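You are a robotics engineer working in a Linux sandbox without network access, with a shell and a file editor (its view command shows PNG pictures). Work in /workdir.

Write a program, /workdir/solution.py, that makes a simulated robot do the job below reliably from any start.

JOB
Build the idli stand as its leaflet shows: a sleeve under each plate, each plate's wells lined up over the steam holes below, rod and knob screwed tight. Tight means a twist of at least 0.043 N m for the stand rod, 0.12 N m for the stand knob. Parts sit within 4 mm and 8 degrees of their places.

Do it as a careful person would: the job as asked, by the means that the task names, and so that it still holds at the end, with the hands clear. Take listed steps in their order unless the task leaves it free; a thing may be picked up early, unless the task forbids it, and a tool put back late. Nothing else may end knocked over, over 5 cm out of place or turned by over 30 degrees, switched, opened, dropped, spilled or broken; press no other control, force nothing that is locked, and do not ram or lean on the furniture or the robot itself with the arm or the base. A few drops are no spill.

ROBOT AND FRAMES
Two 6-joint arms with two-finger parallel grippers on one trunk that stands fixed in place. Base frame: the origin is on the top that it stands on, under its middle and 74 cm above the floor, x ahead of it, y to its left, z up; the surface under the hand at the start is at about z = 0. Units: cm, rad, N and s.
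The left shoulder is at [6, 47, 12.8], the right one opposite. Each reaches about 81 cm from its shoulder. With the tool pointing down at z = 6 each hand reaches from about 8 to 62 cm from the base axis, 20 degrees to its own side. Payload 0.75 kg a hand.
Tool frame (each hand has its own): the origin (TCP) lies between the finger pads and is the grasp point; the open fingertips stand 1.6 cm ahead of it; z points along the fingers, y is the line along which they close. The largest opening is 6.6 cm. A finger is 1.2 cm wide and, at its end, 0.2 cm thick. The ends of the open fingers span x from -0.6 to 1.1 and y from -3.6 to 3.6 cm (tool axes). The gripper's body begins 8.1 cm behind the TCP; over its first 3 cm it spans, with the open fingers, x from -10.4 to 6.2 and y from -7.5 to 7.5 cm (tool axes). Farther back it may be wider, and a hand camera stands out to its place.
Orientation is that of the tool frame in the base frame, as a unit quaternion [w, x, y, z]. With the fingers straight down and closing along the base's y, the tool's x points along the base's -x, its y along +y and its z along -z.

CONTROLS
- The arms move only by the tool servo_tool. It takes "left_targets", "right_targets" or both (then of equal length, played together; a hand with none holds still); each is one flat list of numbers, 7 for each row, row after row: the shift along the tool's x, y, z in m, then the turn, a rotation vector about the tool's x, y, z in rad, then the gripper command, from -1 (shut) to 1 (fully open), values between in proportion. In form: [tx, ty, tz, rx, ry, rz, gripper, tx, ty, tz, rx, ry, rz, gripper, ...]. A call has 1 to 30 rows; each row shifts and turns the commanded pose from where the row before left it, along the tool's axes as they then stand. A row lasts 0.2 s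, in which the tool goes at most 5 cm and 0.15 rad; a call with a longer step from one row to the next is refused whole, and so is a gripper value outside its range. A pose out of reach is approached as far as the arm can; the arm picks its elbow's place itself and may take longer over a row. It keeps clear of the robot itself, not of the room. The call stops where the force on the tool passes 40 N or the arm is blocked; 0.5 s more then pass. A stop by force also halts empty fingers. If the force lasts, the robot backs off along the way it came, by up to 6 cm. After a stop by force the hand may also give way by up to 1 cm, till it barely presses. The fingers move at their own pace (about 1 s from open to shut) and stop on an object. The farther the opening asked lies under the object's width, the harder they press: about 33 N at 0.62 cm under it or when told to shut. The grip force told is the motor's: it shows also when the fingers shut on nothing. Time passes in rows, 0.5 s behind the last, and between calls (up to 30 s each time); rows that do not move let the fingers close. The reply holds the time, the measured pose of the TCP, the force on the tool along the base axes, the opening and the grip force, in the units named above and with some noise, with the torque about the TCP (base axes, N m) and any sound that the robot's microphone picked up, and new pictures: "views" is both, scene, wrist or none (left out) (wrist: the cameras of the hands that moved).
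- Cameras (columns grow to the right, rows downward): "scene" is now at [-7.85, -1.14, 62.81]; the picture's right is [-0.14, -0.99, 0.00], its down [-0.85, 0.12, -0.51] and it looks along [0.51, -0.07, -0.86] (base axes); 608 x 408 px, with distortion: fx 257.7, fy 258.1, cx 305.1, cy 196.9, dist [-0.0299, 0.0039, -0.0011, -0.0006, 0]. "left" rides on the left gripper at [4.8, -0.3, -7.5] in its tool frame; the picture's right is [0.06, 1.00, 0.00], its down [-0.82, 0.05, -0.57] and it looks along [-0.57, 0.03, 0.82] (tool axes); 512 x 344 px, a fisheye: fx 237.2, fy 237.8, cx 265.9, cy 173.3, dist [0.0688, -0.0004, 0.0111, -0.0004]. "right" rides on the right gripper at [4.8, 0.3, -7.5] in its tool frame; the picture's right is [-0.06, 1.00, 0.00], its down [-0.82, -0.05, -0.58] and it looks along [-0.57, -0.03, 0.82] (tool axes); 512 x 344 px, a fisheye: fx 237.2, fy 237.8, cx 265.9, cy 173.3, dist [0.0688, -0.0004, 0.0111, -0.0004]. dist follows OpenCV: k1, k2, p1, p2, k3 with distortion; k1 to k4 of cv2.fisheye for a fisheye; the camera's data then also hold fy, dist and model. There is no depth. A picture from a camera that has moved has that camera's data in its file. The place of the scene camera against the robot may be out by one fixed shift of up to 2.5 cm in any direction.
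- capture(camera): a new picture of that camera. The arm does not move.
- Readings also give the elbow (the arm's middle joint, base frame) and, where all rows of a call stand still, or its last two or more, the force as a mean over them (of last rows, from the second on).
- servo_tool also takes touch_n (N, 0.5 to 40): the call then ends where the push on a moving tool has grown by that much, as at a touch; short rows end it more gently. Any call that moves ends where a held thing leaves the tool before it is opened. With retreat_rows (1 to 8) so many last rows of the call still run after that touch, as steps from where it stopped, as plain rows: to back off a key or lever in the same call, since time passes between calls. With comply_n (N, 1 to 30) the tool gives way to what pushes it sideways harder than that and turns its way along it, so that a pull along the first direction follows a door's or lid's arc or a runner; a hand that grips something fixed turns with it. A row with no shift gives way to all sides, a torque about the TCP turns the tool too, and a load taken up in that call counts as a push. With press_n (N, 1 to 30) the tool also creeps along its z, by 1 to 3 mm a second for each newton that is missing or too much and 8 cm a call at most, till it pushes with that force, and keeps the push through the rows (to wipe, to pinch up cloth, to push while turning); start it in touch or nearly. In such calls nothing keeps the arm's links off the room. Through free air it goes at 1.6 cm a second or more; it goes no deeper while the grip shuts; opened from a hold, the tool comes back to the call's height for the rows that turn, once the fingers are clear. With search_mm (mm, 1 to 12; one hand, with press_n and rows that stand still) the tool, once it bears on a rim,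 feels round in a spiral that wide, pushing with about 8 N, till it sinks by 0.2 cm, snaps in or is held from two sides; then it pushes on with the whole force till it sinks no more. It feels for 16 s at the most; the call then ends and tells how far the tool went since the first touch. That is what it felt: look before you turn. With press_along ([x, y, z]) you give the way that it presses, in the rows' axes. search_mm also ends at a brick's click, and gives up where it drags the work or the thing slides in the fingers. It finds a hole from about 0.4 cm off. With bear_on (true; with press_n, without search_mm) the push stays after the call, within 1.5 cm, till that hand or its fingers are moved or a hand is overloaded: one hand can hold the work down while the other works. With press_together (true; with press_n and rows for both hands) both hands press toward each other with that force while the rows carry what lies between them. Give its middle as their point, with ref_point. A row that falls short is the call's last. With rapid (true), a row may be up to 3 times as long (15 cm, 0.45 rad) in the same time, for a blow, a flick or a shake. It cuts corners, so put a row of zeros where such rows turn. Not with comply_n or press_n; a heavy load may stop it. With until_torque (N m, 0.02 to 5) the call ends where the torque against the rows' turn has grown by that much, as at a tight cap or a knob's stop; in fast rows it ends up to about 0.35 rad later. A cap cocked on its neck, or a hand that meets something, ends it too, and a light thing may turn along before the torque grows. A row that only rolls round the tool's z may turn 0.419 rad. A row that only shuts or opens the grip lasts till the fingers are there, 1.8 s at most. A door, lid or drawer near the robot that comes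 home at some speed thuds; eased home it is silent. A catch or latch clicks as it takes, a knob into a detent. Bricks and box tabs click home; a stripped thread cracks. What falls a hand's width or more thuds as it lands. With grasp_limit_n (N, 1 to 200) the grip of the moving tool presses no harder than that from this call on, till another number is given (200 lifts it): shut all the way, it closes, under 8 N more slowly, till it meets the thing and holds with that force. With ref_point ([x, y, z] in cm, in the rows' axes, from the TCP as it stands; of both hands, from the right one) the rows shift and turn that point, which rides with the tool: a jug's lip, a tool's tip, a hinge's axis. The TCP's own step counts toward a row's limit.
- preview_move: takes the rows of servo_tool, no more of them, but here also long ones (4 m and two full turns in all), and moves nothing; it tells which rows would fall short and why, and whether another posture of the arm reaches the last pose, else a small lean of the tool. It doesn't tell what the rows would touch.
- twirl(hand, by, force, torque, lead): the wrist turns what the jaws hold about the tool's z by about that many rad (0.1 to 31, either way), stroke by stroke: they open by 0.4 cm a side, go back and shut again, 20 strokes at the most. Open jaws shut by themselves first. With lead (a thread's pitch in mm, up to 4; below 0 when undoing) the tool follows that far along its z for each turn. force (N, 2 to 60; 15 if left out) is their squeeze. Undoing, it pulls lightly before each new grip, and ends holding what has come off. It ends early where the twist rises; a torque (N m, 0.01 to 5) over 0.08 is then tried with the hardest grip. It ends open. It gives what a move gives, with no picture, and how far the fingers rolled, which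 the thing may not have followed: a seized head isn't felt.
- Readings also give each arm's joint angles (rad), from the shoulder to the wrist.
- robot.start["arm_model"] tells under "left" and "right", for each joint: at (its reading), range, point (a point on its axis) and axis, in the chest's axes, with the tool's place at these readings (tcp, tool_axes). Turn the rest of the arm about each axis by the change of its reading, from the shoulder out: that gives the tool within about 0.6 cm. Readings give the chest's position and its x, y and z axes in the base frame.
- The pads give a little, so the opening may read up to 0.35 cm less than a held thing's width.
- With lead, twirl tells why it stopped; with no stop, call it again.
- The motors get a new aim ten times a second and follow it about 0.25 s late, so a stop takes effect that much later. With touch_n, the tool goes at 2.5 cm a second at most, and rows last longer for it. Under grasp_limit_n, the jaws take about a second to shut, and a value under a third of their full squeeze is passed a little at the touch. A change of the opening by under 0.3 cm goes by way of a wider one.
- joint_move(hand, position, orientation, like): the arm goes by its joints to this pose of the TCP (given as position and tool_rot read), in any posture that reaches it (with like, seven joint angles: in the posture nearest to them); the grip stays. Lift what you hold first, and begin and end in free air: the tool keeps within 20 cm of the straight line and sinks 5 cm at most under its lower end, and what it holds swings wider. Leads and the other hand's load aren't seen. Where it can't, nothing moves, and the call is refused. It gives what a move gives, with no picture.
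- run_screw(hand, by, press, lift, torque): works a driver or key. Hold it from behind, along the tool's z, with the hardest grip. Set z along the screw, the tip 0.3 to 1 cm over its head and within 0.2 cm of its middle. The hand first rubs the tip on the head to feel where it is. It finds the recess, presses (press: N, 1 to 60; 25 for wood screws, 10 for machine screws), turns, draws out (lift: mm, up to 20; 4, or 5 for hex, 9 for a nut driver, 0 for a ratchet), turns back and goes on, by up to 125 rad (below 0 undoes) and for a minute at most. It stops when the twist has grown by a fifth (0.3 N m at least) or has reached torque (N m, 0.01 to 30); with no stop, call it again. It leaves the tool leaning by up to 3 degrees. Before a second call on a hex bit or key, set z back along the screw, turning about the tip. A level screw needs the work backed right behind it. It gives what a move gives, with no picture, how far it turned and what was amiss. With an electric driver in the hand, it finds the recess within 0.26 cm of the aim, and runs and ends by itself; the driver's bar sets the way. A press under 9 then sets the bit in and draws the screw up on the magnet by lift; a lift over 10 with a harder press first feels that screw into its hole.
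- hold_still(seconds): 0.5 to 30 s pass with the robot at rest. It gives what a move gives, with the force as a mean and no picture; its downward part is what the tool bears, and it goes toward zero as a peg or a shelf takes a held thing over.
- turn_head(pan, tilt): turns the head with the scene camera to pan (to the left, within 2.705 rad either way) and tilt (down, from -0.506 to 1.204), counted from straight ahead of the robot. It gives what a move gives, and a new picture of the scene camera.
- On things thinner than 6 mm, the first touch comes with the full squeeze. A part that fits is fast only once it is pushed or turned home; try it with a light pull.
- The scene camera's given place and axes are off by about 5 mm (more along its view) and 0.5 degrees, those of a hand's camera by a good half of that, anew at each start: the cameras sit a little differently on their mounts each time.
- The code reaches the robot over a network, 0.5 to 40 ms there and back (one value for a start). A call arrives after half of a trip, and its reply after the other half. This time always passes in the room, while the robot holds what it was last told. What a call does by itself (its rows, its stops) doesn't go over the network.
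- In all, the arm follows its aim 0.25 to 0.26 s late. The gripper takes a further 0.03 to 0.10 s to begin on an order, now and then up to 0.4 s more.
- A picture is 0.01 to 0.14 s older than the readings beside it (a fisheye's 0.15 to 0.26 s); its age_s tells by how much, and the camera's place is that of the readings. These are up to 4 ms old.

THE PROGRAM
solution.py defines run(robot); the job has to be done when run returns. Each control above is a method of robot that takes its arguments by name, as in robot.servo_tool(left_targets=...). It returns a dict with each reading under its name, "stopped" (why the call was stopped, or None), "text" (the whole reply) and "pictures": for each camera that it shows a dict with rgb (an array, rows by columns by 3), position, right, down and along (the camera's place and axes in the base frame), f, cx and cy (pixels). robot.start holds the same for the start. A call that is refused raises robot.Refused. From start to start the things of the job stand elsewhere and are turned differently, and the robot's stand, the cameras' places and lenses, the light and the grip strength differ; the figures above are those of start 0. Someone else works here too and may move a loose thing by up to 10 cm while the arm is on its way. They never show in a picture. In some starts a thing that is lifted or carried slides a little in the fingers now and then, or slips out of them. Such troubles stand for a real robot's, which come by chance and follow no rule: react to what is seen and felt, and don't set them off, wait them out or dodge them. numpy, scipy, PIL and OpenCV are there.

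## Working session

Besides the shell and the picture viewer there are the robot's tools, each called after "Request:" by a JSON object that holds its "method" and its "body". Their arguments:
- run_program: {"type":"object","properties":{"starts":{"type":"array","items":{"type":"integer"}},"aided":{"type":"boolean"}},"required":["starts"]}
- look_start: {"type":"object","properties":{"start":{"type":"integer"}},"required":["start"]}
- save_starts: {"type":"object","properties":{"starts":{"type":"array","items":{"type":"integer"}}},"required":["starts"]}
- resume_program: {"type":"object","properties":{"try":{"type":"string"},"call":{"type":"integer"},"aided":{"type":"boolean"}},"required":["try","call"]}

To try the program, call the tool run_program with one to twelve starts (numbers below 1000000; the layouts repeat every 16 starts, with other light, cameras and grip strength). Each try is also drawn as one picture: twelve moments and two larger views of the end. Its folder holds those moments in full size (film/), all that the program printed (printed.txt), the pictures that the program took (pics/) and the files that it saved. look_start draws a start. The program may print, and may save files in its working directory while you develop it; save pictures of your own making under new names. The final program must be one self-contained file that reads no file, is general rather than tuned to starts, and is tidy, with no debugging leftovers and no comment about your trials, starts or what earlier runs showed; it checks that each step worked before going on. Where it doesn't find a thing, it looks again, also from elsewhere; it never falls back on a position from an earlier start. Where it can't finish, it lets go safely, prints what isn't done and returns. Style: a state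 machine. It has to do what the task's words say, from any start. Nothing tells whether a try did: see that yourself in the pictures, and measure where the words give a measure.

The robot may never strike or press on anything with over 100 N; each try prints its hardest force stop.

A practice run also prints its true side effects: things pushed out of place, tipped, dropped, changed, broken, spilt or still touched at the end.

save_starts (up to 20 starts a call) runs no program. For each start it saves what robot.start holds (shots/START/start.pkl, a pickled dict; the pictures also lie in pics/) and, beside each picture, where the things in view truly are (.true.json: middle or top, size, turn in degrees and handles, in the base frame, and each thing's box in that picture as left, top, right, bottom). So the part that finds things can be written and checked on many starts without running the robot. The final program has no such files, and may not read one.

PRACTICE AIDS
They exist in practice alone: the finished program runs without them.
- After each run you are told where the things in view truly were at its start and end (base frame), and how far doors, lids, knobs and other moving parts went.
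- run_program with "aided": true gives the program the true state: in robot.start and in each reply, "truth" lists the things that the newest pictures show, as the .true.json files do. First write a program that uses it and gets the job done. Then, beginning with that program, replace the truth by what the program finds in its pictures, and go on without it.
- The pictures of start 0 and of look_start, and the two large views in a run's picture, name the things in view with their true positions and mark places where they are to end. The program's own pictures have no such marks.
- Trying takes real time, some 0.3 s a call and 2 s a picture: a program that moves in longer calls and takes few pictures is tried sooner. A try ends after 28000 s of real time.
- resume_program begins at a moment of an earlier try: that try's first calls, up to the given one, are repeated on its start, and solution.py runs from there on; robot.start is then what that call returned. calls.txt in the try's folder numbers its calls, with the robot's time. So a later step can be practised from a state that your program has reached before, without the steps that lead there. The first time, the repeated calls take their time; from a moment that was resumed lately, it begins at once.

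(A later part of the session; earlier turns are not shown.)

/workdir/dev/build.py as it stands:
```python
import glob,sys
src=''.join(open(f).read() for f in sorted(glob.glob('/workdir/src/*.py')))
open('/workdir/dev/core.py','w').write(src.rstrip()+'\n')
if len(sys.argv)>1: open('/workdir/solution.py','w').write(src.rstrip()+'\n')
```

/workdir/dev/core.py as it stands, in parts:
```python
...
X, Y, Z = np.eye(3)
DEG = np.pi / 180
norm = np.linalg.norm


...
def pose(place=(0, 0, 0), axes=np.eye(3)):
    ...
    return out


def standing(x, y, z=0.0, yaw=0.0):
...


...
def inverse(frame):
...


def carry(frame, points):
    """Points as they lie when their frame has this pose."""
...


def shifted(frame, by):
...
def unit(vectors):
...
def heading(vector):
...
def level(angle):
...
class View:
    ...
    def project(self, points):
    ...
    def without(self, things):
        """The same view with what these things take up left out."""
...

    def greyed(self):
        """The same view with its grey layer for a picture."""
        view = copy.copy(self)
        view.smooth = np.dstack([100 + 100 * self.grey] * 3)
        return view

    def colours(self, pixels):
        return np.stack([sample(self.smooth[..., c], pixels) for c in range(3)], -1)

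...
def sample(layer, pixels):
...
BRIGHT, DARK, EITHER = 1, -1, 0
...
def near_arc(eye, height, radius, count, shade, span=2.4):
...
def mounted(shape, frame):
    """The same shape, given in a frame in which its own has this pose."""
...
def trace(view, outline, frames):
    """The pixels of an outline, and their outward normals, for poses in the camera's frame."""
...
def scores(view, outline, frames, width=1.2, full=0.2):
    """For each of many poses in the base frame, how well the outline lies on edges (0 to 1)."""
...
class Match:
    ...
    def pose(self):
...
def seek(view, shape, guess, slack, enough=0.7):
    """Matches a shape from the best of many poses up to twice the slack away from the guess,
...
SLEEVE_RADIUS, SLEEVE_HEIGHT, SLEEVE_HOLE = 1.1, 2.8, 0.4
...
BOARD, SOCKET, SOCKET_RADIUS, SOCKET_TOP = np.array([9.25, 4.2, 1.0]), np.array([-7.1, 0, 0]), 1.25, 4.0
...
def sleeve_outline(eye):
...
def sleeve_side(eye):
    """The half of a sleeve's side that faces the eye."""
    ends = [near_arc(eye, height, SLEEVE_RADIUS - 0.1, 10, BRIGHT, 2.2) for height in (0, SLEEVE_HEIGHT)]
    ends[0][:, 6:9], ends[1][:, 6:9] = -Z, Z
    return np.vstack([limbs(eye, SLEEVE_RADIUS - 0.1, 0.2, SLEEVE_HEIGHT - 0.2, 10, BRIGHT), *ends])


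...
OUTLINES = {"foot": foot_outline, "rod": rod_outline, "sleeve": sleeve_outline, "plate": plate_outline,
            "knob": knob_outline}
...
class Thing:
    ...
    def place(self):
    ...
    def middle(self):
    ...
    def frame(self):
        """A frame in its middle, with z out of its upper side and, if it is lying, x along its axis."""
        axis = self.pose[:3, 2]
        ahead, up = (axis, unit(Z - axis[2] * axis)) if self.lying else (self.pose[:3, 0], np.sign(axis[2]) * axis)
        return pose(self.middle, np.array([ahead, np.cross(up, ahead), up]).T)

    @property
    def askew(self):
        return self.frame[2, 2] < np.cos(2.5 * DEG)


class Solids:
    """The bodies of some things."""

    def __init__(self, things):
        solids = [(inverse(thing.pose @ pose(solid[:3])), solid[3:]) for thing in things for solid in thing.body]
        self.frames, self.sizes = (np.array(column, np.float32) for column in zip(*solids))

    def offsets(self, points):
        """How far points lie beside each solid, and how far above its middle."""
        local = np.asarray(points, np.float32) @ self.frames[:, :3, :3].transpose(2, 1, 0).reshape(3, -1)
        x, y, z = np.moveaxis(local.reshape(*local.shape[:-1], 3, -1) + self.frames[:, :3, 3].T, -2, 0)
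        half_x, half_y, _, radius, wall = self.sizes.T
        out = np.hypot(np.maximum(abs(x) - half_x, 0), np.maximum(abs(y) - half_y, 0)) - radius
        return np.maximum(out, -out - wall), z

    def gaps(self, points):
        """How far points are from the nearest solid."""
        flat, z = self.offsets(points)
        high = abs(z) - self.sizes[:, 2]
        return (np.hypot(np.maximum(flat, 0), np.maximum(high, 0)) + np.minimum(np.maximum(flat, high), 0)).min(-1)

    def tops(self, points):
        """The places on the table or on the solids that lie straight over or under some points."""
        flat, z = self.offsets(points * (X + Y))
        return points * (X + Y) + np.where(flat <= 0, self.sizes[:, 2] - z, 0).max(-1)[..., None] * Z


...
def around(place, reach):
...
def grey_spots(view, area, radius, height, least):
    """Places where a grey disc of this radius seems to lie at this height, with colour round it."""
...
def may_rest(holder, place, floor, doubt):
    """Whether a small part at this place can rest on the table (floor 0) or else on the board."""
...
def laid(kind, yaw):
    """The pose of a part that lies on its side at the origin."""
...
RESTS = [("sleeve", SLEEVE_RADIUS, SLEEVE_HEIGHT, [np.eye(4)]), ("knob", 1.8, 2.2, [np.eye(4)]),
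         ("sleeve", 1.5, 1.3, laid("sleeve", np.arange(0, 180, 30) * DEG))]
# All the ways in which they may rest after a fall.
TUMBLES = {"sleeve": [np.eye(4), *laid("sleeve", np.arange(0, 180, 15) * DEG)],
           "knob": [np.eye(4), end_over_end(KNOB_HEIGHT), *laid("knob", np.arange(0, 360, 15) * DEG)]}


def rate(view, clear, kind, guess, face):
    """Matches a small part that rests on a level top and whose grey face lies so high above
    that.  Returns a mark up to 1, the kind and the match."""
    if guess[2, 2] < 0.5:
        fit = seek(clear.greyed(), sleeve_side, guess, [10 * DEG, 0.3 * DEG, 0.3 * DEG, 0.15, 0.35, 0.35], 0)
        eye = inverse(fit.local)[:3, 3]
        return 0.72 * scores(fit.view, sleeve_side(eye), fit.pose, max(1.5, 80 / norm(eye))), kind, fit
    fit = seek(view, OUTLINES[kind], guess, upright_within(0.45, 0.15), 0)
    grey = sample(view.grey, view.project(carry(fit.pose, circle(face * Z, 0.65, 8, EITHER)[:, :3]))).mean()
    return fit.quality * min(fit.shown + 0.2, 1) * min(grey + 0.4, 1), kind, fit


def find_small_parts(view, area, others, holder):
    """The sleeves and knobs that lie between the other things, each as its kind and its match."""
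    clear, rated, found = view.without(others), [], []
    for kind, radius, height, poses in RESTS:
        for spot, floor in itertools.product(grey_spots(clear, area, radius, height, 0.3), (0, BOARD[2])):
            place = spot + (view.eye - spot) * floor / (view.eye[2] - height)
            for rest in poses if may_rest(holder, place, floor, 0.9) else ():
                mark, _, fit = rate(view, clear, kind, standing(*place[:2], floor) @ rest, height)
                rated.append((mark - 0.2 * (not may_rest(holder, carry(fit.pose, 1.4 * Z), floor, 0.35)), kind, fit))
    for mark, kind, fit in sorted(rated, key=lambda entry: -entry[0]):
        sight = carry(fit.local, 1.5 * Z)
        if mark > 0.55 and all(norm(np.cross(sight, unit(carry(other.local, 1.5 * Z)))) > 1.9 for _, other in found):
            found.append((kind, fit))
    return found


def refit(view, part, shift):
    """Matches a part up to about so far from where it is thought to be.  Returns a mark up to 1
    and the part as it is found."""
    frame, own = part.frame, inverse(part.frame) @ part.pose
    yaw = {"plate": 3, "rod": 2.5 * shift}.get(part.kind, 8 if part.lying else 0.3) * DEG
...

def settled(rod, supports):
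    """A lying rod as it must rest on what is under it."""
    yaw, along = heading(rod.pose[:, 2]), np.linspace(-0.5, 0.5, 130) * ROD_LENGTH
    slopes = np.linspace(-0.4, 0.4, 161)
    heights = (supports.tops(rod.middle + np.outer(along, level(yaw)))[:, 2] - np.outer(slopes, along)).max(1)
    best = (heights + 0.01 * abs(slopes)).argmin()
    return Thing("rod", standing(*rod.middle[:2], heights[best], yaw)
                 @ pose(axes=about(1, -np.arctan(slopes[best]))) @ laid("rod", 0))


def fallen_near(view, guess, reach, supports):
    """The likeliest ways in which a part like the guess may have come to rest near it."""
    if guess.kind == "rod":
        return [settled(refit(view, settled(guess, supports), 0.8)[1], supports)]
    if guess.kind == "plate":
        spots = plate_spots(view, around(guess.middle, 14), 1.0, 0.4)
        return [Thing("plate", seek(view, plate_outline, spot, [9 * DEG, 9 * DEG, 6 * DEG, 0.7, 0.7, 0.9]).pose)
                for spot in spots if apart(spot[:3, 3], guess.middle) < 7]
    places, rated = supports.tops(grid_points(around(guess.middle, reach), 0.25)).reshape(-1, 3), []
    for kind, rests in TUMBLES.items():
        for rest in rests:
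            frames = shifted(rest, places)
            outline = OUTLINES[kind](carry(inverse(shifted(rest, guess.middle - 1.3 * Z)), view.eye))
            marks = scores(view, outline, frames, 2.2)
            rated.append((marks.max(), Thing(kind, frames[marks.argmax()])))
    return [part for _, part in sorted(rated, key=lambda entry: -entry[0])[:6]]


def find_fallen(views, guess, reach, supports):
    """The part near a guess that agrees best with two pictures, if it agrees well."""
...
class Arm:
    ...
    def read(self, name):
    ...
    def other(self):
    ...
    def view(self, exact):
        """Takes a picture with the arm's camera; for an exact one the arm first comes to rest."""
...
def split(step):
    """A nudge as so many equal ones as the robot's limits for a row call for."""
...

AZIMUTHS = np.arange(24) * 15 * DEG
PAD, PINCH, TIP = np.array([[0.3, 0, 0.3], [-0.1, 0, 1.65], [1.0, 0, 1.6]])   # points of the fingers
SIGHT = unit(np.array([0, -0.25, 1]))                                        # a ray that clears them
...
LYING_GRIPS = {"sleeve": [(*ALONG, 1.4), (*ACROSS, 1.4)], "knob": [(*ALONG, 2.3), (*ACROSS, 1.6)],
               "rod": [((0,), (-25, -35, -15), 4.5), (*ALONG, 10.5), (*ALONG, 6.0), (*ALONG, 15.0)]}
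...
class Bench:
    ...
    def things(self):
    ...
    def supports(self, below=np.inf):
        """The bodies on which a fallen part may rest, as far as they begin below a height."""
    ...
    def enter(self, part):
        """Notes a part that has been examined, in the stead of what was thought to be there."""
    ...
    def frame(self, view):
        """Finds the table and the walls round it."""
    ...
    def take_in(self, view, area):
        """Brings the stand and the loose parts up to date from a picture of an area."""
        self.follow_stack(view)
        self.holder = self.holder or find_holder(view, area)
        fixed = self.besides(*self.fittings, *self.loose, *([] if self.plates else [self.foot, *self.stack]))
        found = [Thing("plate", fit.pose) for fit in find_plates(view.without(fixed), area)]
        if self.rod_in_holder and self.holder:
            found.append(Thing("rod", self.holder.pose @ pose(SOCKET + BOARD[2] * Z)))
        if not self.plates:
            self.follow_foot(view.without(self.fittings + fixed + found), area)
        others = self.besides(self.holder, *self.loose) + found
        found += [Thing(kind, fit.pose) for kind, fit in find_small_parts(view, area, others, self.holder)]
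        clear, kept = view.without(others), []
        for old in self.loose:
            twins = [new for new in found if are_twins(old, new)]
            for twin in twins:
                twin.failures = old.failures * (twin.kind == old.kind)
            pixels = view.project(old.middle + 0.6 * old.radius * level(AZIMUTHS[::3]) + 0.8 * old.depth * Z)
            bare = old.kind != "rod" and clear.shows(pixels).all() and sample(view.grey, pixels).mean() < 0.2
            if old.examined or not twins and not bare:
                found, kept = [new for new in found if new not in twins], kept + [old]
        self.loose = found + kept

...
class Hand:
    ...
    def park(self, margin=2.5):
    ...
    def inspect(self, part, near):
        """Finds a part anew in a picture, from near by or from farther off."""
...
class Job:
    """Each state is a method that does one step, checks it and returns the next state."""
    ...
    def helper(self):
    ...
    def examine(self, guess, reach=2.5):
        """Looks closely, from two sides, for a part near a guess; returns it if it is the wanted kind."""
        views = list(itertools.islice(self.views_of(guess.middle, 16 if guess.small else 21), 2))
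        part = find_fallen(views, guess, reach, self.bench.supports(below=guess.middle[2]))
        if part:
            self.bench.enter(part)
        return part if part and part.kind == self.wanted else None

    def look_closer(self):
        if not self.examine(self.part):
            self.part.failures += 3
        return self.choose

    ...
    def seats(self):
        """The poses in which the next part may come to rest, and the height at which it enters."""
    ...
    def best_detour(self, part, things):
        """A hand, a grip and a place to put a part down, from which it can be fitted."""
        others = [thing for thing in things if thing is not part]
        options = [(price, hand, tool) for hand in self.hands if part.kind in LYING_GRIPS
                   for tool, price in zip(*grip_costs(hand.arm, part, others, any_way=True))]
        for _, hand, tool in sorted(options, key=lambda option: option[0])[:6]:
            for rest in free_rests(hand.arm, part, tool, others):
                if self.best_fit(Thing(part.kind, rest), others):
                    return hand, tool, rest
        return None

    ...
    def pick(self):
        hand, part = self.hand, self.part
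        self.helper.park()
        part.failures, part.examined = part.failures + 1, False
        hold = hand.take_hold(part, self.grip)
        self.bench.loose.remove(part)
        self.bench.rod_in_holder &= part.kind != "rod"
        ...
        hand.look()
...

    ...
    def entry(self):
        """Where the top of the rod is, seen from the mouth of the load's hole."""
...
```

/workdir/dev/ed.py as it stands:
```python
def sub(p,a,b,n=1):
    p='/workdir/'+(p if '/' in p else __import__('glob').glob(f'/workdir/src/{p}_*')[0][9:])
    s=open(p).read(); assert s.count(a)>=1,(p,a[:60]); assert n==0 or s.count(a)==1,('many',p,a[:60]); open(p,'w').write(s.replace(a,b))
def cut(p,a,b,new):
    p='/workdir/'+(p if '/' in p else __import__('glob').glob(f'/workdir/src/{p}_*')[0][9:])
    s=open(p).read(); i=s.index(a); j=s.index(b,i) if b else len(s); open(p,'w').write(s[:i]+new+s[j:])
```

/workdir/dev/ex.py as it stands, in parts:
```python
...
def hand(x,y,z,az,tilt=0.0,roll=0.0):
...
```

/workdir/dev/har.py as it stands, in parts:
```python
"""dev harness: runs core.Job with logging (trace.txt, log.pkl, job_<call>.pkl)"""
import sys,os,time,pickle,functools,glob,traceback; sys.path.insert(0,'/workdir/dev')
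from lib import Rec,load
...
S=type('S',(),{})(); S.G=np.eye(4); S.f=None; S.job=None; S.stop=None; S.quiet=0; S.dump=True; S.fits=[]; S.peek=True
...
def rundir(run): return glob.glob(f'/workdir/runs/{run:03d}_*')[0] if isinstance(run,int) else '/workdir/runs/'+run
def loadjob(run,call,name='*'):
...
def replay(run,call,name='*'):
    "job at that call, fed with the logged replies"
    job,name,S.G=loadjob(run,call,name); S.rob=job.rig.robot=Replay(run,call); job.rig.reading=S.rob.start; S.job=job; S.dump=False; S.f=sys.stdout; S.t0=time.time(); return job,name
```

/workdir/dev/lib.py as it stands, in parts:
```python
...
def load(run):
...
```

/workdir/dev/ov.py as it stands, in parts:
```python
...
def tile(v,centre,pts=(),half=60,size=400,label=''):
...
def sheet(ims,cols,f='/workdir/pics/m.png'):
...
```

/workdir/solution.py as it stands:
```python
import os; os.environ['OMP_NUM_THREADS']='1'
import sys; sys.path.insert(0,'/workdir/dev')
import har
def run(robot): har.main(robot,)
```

```bash
cd /workdir && cat > /tmp/e4.py <<'E'
import sys; sys.path.insert(0,'/workdir/dev')
from ed import *
sub('80','''        self.helper.park()
        part.failures, part.examined''','''        part.failures, part.examined''')
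sub('80','''            self.part.failures += 3
        return self.choose''','''            self.part.failures += 3
        return self.survey''')
sub('80','for hand in self.hands if part.kind in LYING_GRIPS','for hand in self.hands if part.small or part.lying')
cut('80','        part = find_fallen(','    def look_closer','''        part = find_fallen(views, guess, reach, self.bench.supports(below=guess.middle[2]))
        is_wanted = part and part.kind == self.wanted
        if is_wanted and self.bench.stack and norm(part.place - self.seats()[0][0, :3, 3]) < 1:
            self.bench.stack.append(part)
        elif part:
            self.bench.enter(part)
        return part if is_wanted else None

''')
sub('45','around(guess.middle, 14), 1.0, 0.4)','around(guess.middle, 14), guess.place[2] + 0.6, 0.4)')
cut('42','        ahead, up = (axis','class Solids','''        ahead, up = (axis, unit(Z - axis[2] * axis)) if self.lying else (self.pose[:3, 0], np.sign(axis[2]) * axis)
        up = up if up[2] < np.cos(2.5 * DEG) else Z
        left = unit(np.cross(up, ahead))
        return pose(self.middle, np.array([np.cross(left, up), left, up]).T)

    @property
    def askew(self):
        return self.frame[2, 2] < 1


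''')
sub('dev/har.py',"S.dump=False; S.f=sys.stdout; S.t0=time.time(); return job,name","S.dump=False; S.f=sys.stdout; S.t0=time.time()\n    for k,v in vars(Job(S.rob)).items(): vars(job).setdefault(k,v)\n    return job,name")
E
python3 /tmp/e4.py; python3 dev/build.py; cat > dev/tinsp.py <<'E'
"inspect() on all logged picks: marks and change against the logged result"
import os; os.environ['OMP_NUM_THREADS']='1'
import sys; sys.path.insert(0,'/workdir/dev')
from har import *
import re
for run in map(int,sys.argv[1:]):
    d=rundir(run); tr=open(d+'/trace.txt').read(); L=load(d); off=int(open(d+'/offset').read()) if os.path.exists(d+'/offset') else 0
    calls=[int(c) for c in re.findall(r'(\d+) == pick',tr)]
    for c in calls:
        job,_,G=loadjob(run,c,'pick'); p=job.part; a=job.hand.arm
        if p.kind=='rod' and not p.lying: continue
        out=f'{run} {c} {p.kind}{"L" if p.lying else ""}'; k=0
        for n in range(c+1,c+12):
            r=L[n-off][2]
            if 'left_position' in r: job.rig.reading=r
            if a.side in r.get('pictures',{}):
                job.rig.call=lambda *x,**k:r; a.run_rows=lambda *x,**k:0; v=a.view(False); t=time.time()
                m,f=refit(v.without(job.bench.stack[:1]),p,.3 if k else .6); old=re.findall(rf'\n *{n} +inspect \w+ \[([^\]]*)\]',tr)
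                out+=f' | {m:.2f} '+(str((f.middle-np.array(old[0].split(),float)).round(2)) if old else 'old failed')+(' yaw %.0f'%(heading(f.pose[:,2])/DEG) if p.lying else ''); p=f; k+=1
                if k==2 or not old: break
        print(out)
E
python3 dev/tinsp.py 34 32
```

```text
34 117 sleeve | 0.54 old failed
34 123 sleeve | 0.72 [ 0.02 -0.02 -0.02] | 0.72 [-0.01 -0.   -0.01]
34 152 plate | 0.84 [-0.01  0.    0.01] | 0.85 [0.02 0.01 0.02]
34 185 sleeve | 0.76 [ 0.   -0.    0.01] | 0.75 [ 0.01 -0.01  0.  ]
34 214 plate | 0.75 [-0.01  0.02 -0.02] | 0.76 [-0.01  0.02 -0.01]
34 245 sleeve | 0.87 [ 0.06 -0.01 -0.05] | 0.71 [-0.01  0.    0.01]
34 276 plate | 0.73 [-0.05 -0.05 -0.06] | 0.84 [ 0.    0.01 -0.  ]
34 307 sleeve | 0.87 [-0.07 -0.02 -0.06] | 0.69 [-0.02 -0.   -0.01]
34 322 sleeveL | 0.31 [ 0.4  -0.3   0.02] yaw 54 | 0.55 [ 0.2  -0.24  0.  ] yaw 42
34 361 plate | 0.76 old failed
34 366 plate | 0.97 [-0.   -0.    0.01] | 0.97 [ 0.  0. -0.]
32 144 sleeve | 0.84 [-0.01  0.05 -0.05] | 0.74 [-0.01  0.   -0.  ]
32 176 plate | 0.78 [ 0. -0. -0.] | 0.82 [ 0. -0. -0.]
32 207 sleeve | 0.92 [-0.02  0.   -0.02] | 0.73 [-0.01 -0.   -0.01]
32 237 plate | 0.75 [ 0.01  0.   -0.01] | 0.81 [-0.01  0.01 -0.01]
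32 269 sleeve | 0.75 [-0.   -0.01 -0.  ] | 0.58 [ 0.    0.02 -0.01]
32 300 plate | 0.84 [-0. -0. -0.] | 0.87 [0.01 0.   0.01]
32 334 sleeve | 0.62 [ 0.   -0.01 -0.01] | 0.57 [ 0. -0. -0.]
32 365 plate | 0.58 [ 0.   -0.01 -0.01] | 0.74 [-0.   -0.   -0.01]
32 396 sleeve | 0.64 old failed
32 402 sleeve | 0.77 [-0.01  0.01  0.  ] | 0.58 [-0.  0.  0.]
32 434 plate | 0.97 [-0.  0. -0.] | 0.96 [-0.  0.  0.]
32 467 sleeve | 0.66 [ 0.02 -0.01 -0.02] | 0.52 [ 0.09 -0.06 -0.07]
32 497 plate | 0.96 [ 0.01 -0.    0.  ] | 0.93 [0.01 0.01 0.01]
32 510 plate | 0.96 [-0.    0.01  0.01] | 0.96 [-0.  0.  0.]
32 538 knob | 0.97 [-0.01  0.   -0.01] | 0.93 [-0.01  0.    0.  ]
```

```bash
cd /workdir && cat > /tmp/a.py <<'E'
import os; os.environ['OMP_NUM_THREADS']='1'
import sys; sys.path.insert(0,'/workdir/dev')
from har import *
from ov import *
L=load(34); job,_,G=loadjob(34,322,'pick'); p=job.part; a=job.hand.arm; ims=[]
truth=Thing('sleeve',shifted(laid('sleeve',heading(p.pose[:,2])),[28.37,-32.11,0]))
for n in range(323,332):
    r=L[n][2]
    if 'left_position' in r: job.rig.reading=r
    if a.side in r.get('pictures',{}) and n<330:
        job.rig.call=lambda *x,**k:r; a.run_rows=lambda *x,**k:0; v=a.view(False)
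        m,f=refit(v,p,.6); o=lambda t:carry(t.pose,sleeve_outline(carry(inverse(t.pose),v.eye))[:,:3])
        g=rate(v,v,'sleeve',p.pose,1.3)[2]
        ims+=[tile(v,p.middle,[],42,330),tile(v,p.middle,[o(f),o(Thing('sleeve',g.pose))],42,330,'%.2f'%m)]
sheet(ims,4)
E
python3 /tmp/a.py
```

```text
(no output)
```

View /workdir/pics/m.png

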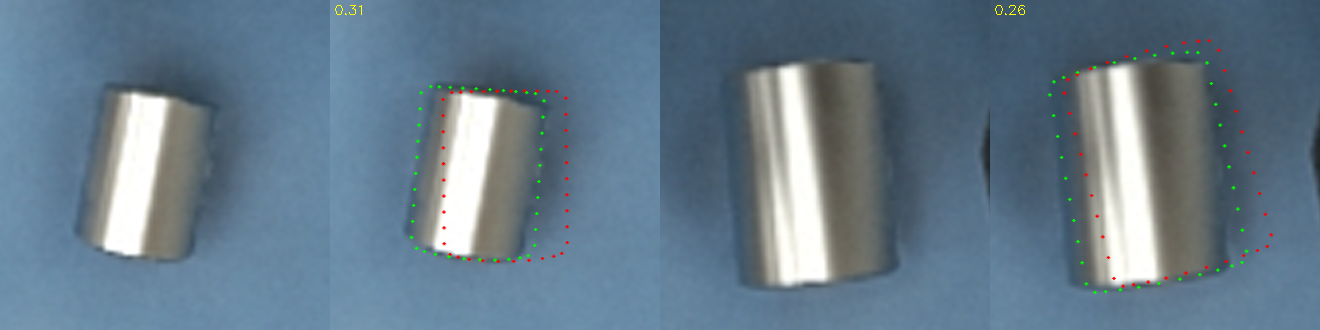

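```bash
cd /workdir && cat dev/t1.py | head -40; cat > /tmp/e5.py <<'E'
import sys; sys.path.insert(0,'/workdir/dev')
from ed import *
cut('20','    def greyed','    def colours','''    def whitened(self):
        """The same view with table and holder made white, and highlights made dull."""
        view = copy.copy(self)
        view.smooth = np.dstack([255 - self.grey * (255 - np.minimum(self.smooth[..., 1], 170))] * 3)
        return view

''')
sub('40','''    ends = [near_arc(eye, height, SLEEVE_RADIUS - 0.1, 10, BRIGHT, 2.2)''','''    ends = [near_arc(eye, height, SLEEVE_RADIUS - 0.1, 10, DARK, 2.2)''')
sub('40','SLEEVE_HEIGHT - 0.2, 10, BRIGHT), *ends','SLEEVE_HEIGHT - 0.2, 10, DARK), *ends')
cut('45','def rate(','def find_small_parts','''def appearance(view, part):
    """The view and the shape by which a part is matched.  The sides of a lying sleeve mirror the table."""
    return (view.whitened(), sleeve_side) if part.kind == "sleeve" and part.lying else (view, OUTLINES[part.kind])


def refit(view, part, shift):
    """Matches a part up to about so far from where it is thought to be.  Returns a mark up to 1
    and the part as it is found."""
    (view, shape), own = appearance(view, part), inverse(part.frame) @ part.pose
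    yaw = {"plate": 3, "rod": 2.5 * shift}.get(part.kind, 10 if part.lying else 0.3) * DEG
    tilt = (3 if part.askew else 0.3) * DEG
    slack = [0.1 * DEG if part.lying else tilt, tilt, yaw, shift, shift, 0.5 if part.askew else 0.15]
    fit = seek(view, mounted(shape, own), part.frame, slack, 0.6)
    found = Thing(part.kind, fit.pose @ own)
    if shape is sleeve_side:
        eye = carry(inverse(found.pose), view.eye)
        return 0.72 * scores(view, shape(eye), found.pose, max(1.5, 60 / norm(eye))), found
    return fit.quality * min(fit.shown + (0.2 if part.small else 0.6), 1), found


''')
cut('45','def find_small_parts','def settled','''def find_small_parts(view, area, others, holder):
    """The sleeves and knobs that rest in a usual way between the other things."""
    clear, rated, found = view.without(others), [], []
    for kind, radius, height, poses in RESTS:
        for spot, floor in itertools.product(grey_spots(clear, area, radius, height, 0.3), (0, BOARD[2])):
            place = spot + (view.eye - spot) * floor / (view.eye[2] - height)
            for rest in poses if may_rest(holder, place, floor, 0.9) else ():
                guess = Thing(kind, standing(*place[:2], floor) @ rest)
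                mark, part = refit(clear if guess.lying else view, guess, 0.4)
                face = carry(part.frame, 0.65 * level(AZIMUTHS[::3]) + (height - part.depth) * Z)
                mark *= min(sample(view.grey, view.project(face)).mean() + 0.4, 1)
                rated.append((mark - 0.2 * (not may_rest(holder, part.middle, floor, 0.35)), part))
    for mark, part in sorted(rated, key=lambda entry: -entry[0]):
        sight = part.middle - view.eye
        if mark > 0.55 and all(norm(np.cross(sight, unit(other.middle - view.eye))) > 1.9 for other in found):
            found.append(part)
    return found


''')
sub('45','''            outline = OUTLINES[kind](carry(inverse(shifted(rest, guess.middle - 1.3 * Z)), view.eye))
            marks = scores(view, outline, frames, 2.2)''','''            seen, shape = appearance(view, Thing(kind, rest))
            marks = scores(seen, shape(carry(inverse(shifted(rest, guess.place)), view.eye)), frames, 2.2)''')
sub('70','[Thing(kind, fit.pose) for kind, fit in find_small_parts(view, area, others, self.holder)]','find_small_parts(view, area, others, self.holder)')
sub('65','AZIMUTHS = np.arange(24) * 15 * DEG\n','')
sub('10','DEG = np.pi / 180\n','DEG = np.pi / 180\nAZIMUTHS = np.arange(24) * 15 * DEG\n')
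sub('45','laid("sleeve", np.arange(0, 180, 30) * DEG)','laid("sleeve", AZIMUTHS[:12:2])')
sub('45','laid("sleeve", np.arange(0, 180, 15) * DEG)','laid("sleeve", AZIMUTHS[:12])')
sub('45','laid("knob", np.arange(0, 360, 15) * DEG)','laid("knob", AZIMUTHS)')
E
python3 /tmp/e5.py; python3 dev/build.py; grep -c "def refit" dev/core.py; python3 dev/tinsp.py 34 | grep -E "L|117"
```

```text
from hv import *
import time
FIX=[Thing('mast',np.eye(4))]+[Thing('pedestal',standing(*s[:2])) for s in SHOULDER.values()]
good=[];bad=[];ims=[]
def judge(tag,v,S,sm,near=1e9):
    hit=set()
    for k,f in S:
        mark=f.mark
        m=Thing(k,f.pose).middle; i=min(range(len(sm)),key=lambda i:apart(sm[i]['centre'],m)); t=sm[i]; d=norm(t['centre']-m)
        ok=d<.9 and k[0]==t['name'].split()[1][0] and (t['tilt']>45)==(f.pose[2,2]<.5)
        if ok: hit.add(i); good.append((mark,d))
        else:
            bad.append(mark)
            if mark>.55: ims.append(tile(v,m,opts(f,OUTLINES[k]),900/norm(v.eye-m),150,f"{tag} {k[0]}{f.pose[2,2]:.0f} {mark:.2f} d{d:.1f}"))
    for i,t in enumerate(sm):
        p=np.array(t['centre'])
        if i not in hit and norm(v.eye-p)<near and v.shows(v.project(p)): ims.append(tile(v,p,[],900/norm(v.eye-p),150,f"{tag} MISS"))
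t1=time.time()
for s in range(16):
    r,v,T=survey(s); c=lambda n:[t for t in T if t['name']==n]
    area=find_table(v); H=find_holder(v,area)
    Lf=find_leaflet(v,(H.middle[0],H.middle[0]+16,H.middle[1]-14,H.middle[1]+14))
    P=[Thing('plate',p.pose) for p in find_plates(v,area)]
    F=find_foot(v.without(P+FIX+[Lf]),area); tf=c('idli stand foot')[0]; assert apart(F.pose[:3,3],tf['centre'])<.3
    rod=Thing('rod',raised(H.pose@pose(SOCKET),1)); O=P+FIX+[Lf,Thing('foot',F.pose),rod]; sm=c('spacer sleeve')+c('stand knob')
    if sys.argv[1]=='s': judge(s,v,find_small_parts(v,area,O,H),sm)
    elif s in (2,5,9,12):
        for i,w,TT in handviews(s):
            if any(norm(w.eye-t['centre'])<38 for t in sm):
                sm2=[t for t in TT if 'spacer' in t['name'] or 'knob' in t['name']]; O2=FIX+[Lf,rod]+[Thing(k,standing(*t['centre'][:2])) for t in TT for k in ('plate','foot') if t['name'].endswith(k)]
                a=around(w.eye,30); a=(max(a[0],area[0]),min(a[1],area[1]),max(a[2],area[2]),min(a[3],area[3]))
                if sm2: judge(f'{s}.{i}',w,find_small_parts(w,a,O2,H),sm2,34)
g=np.array(good); print(area,len(g),'marks',np.percentile(g[:,0],[0,5,20,50]),'d',np.percentile(g[:,1],[50,90,100]),'bad',len(bad),np.percentile(bad,[50,80,95,100]),time.time()-t1,len(ims))
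sheet(ims[:48],8)
1
34 117 sleeve | 0.54 old failed
34 322 sleeveL | 0.70 [ 0.07 -0.02  0.05] yaw 46 | 0.69 [ 0.04 -0.09  0.06] yaw 40
```

```bash
cd /workdir && ls && wc -l src/*.py
```

```text
dev
pics
runs
shots
solution.py
src
start0
   132 src/10_geometry.py
   282 src/20_camera.py
    83 src/30_model.py
   132 src/40_parts.py
   116 src/42_things.py
   239 src/45_finding.py
    82 src/50_calibration.py
   134 src/55_room.py
   170 src/60_arm.py
   200 src/65_plans.py
   121 src/70_bench.py
   227 src/75_skills.py
   518 src/80_job.py
  2436 total
```

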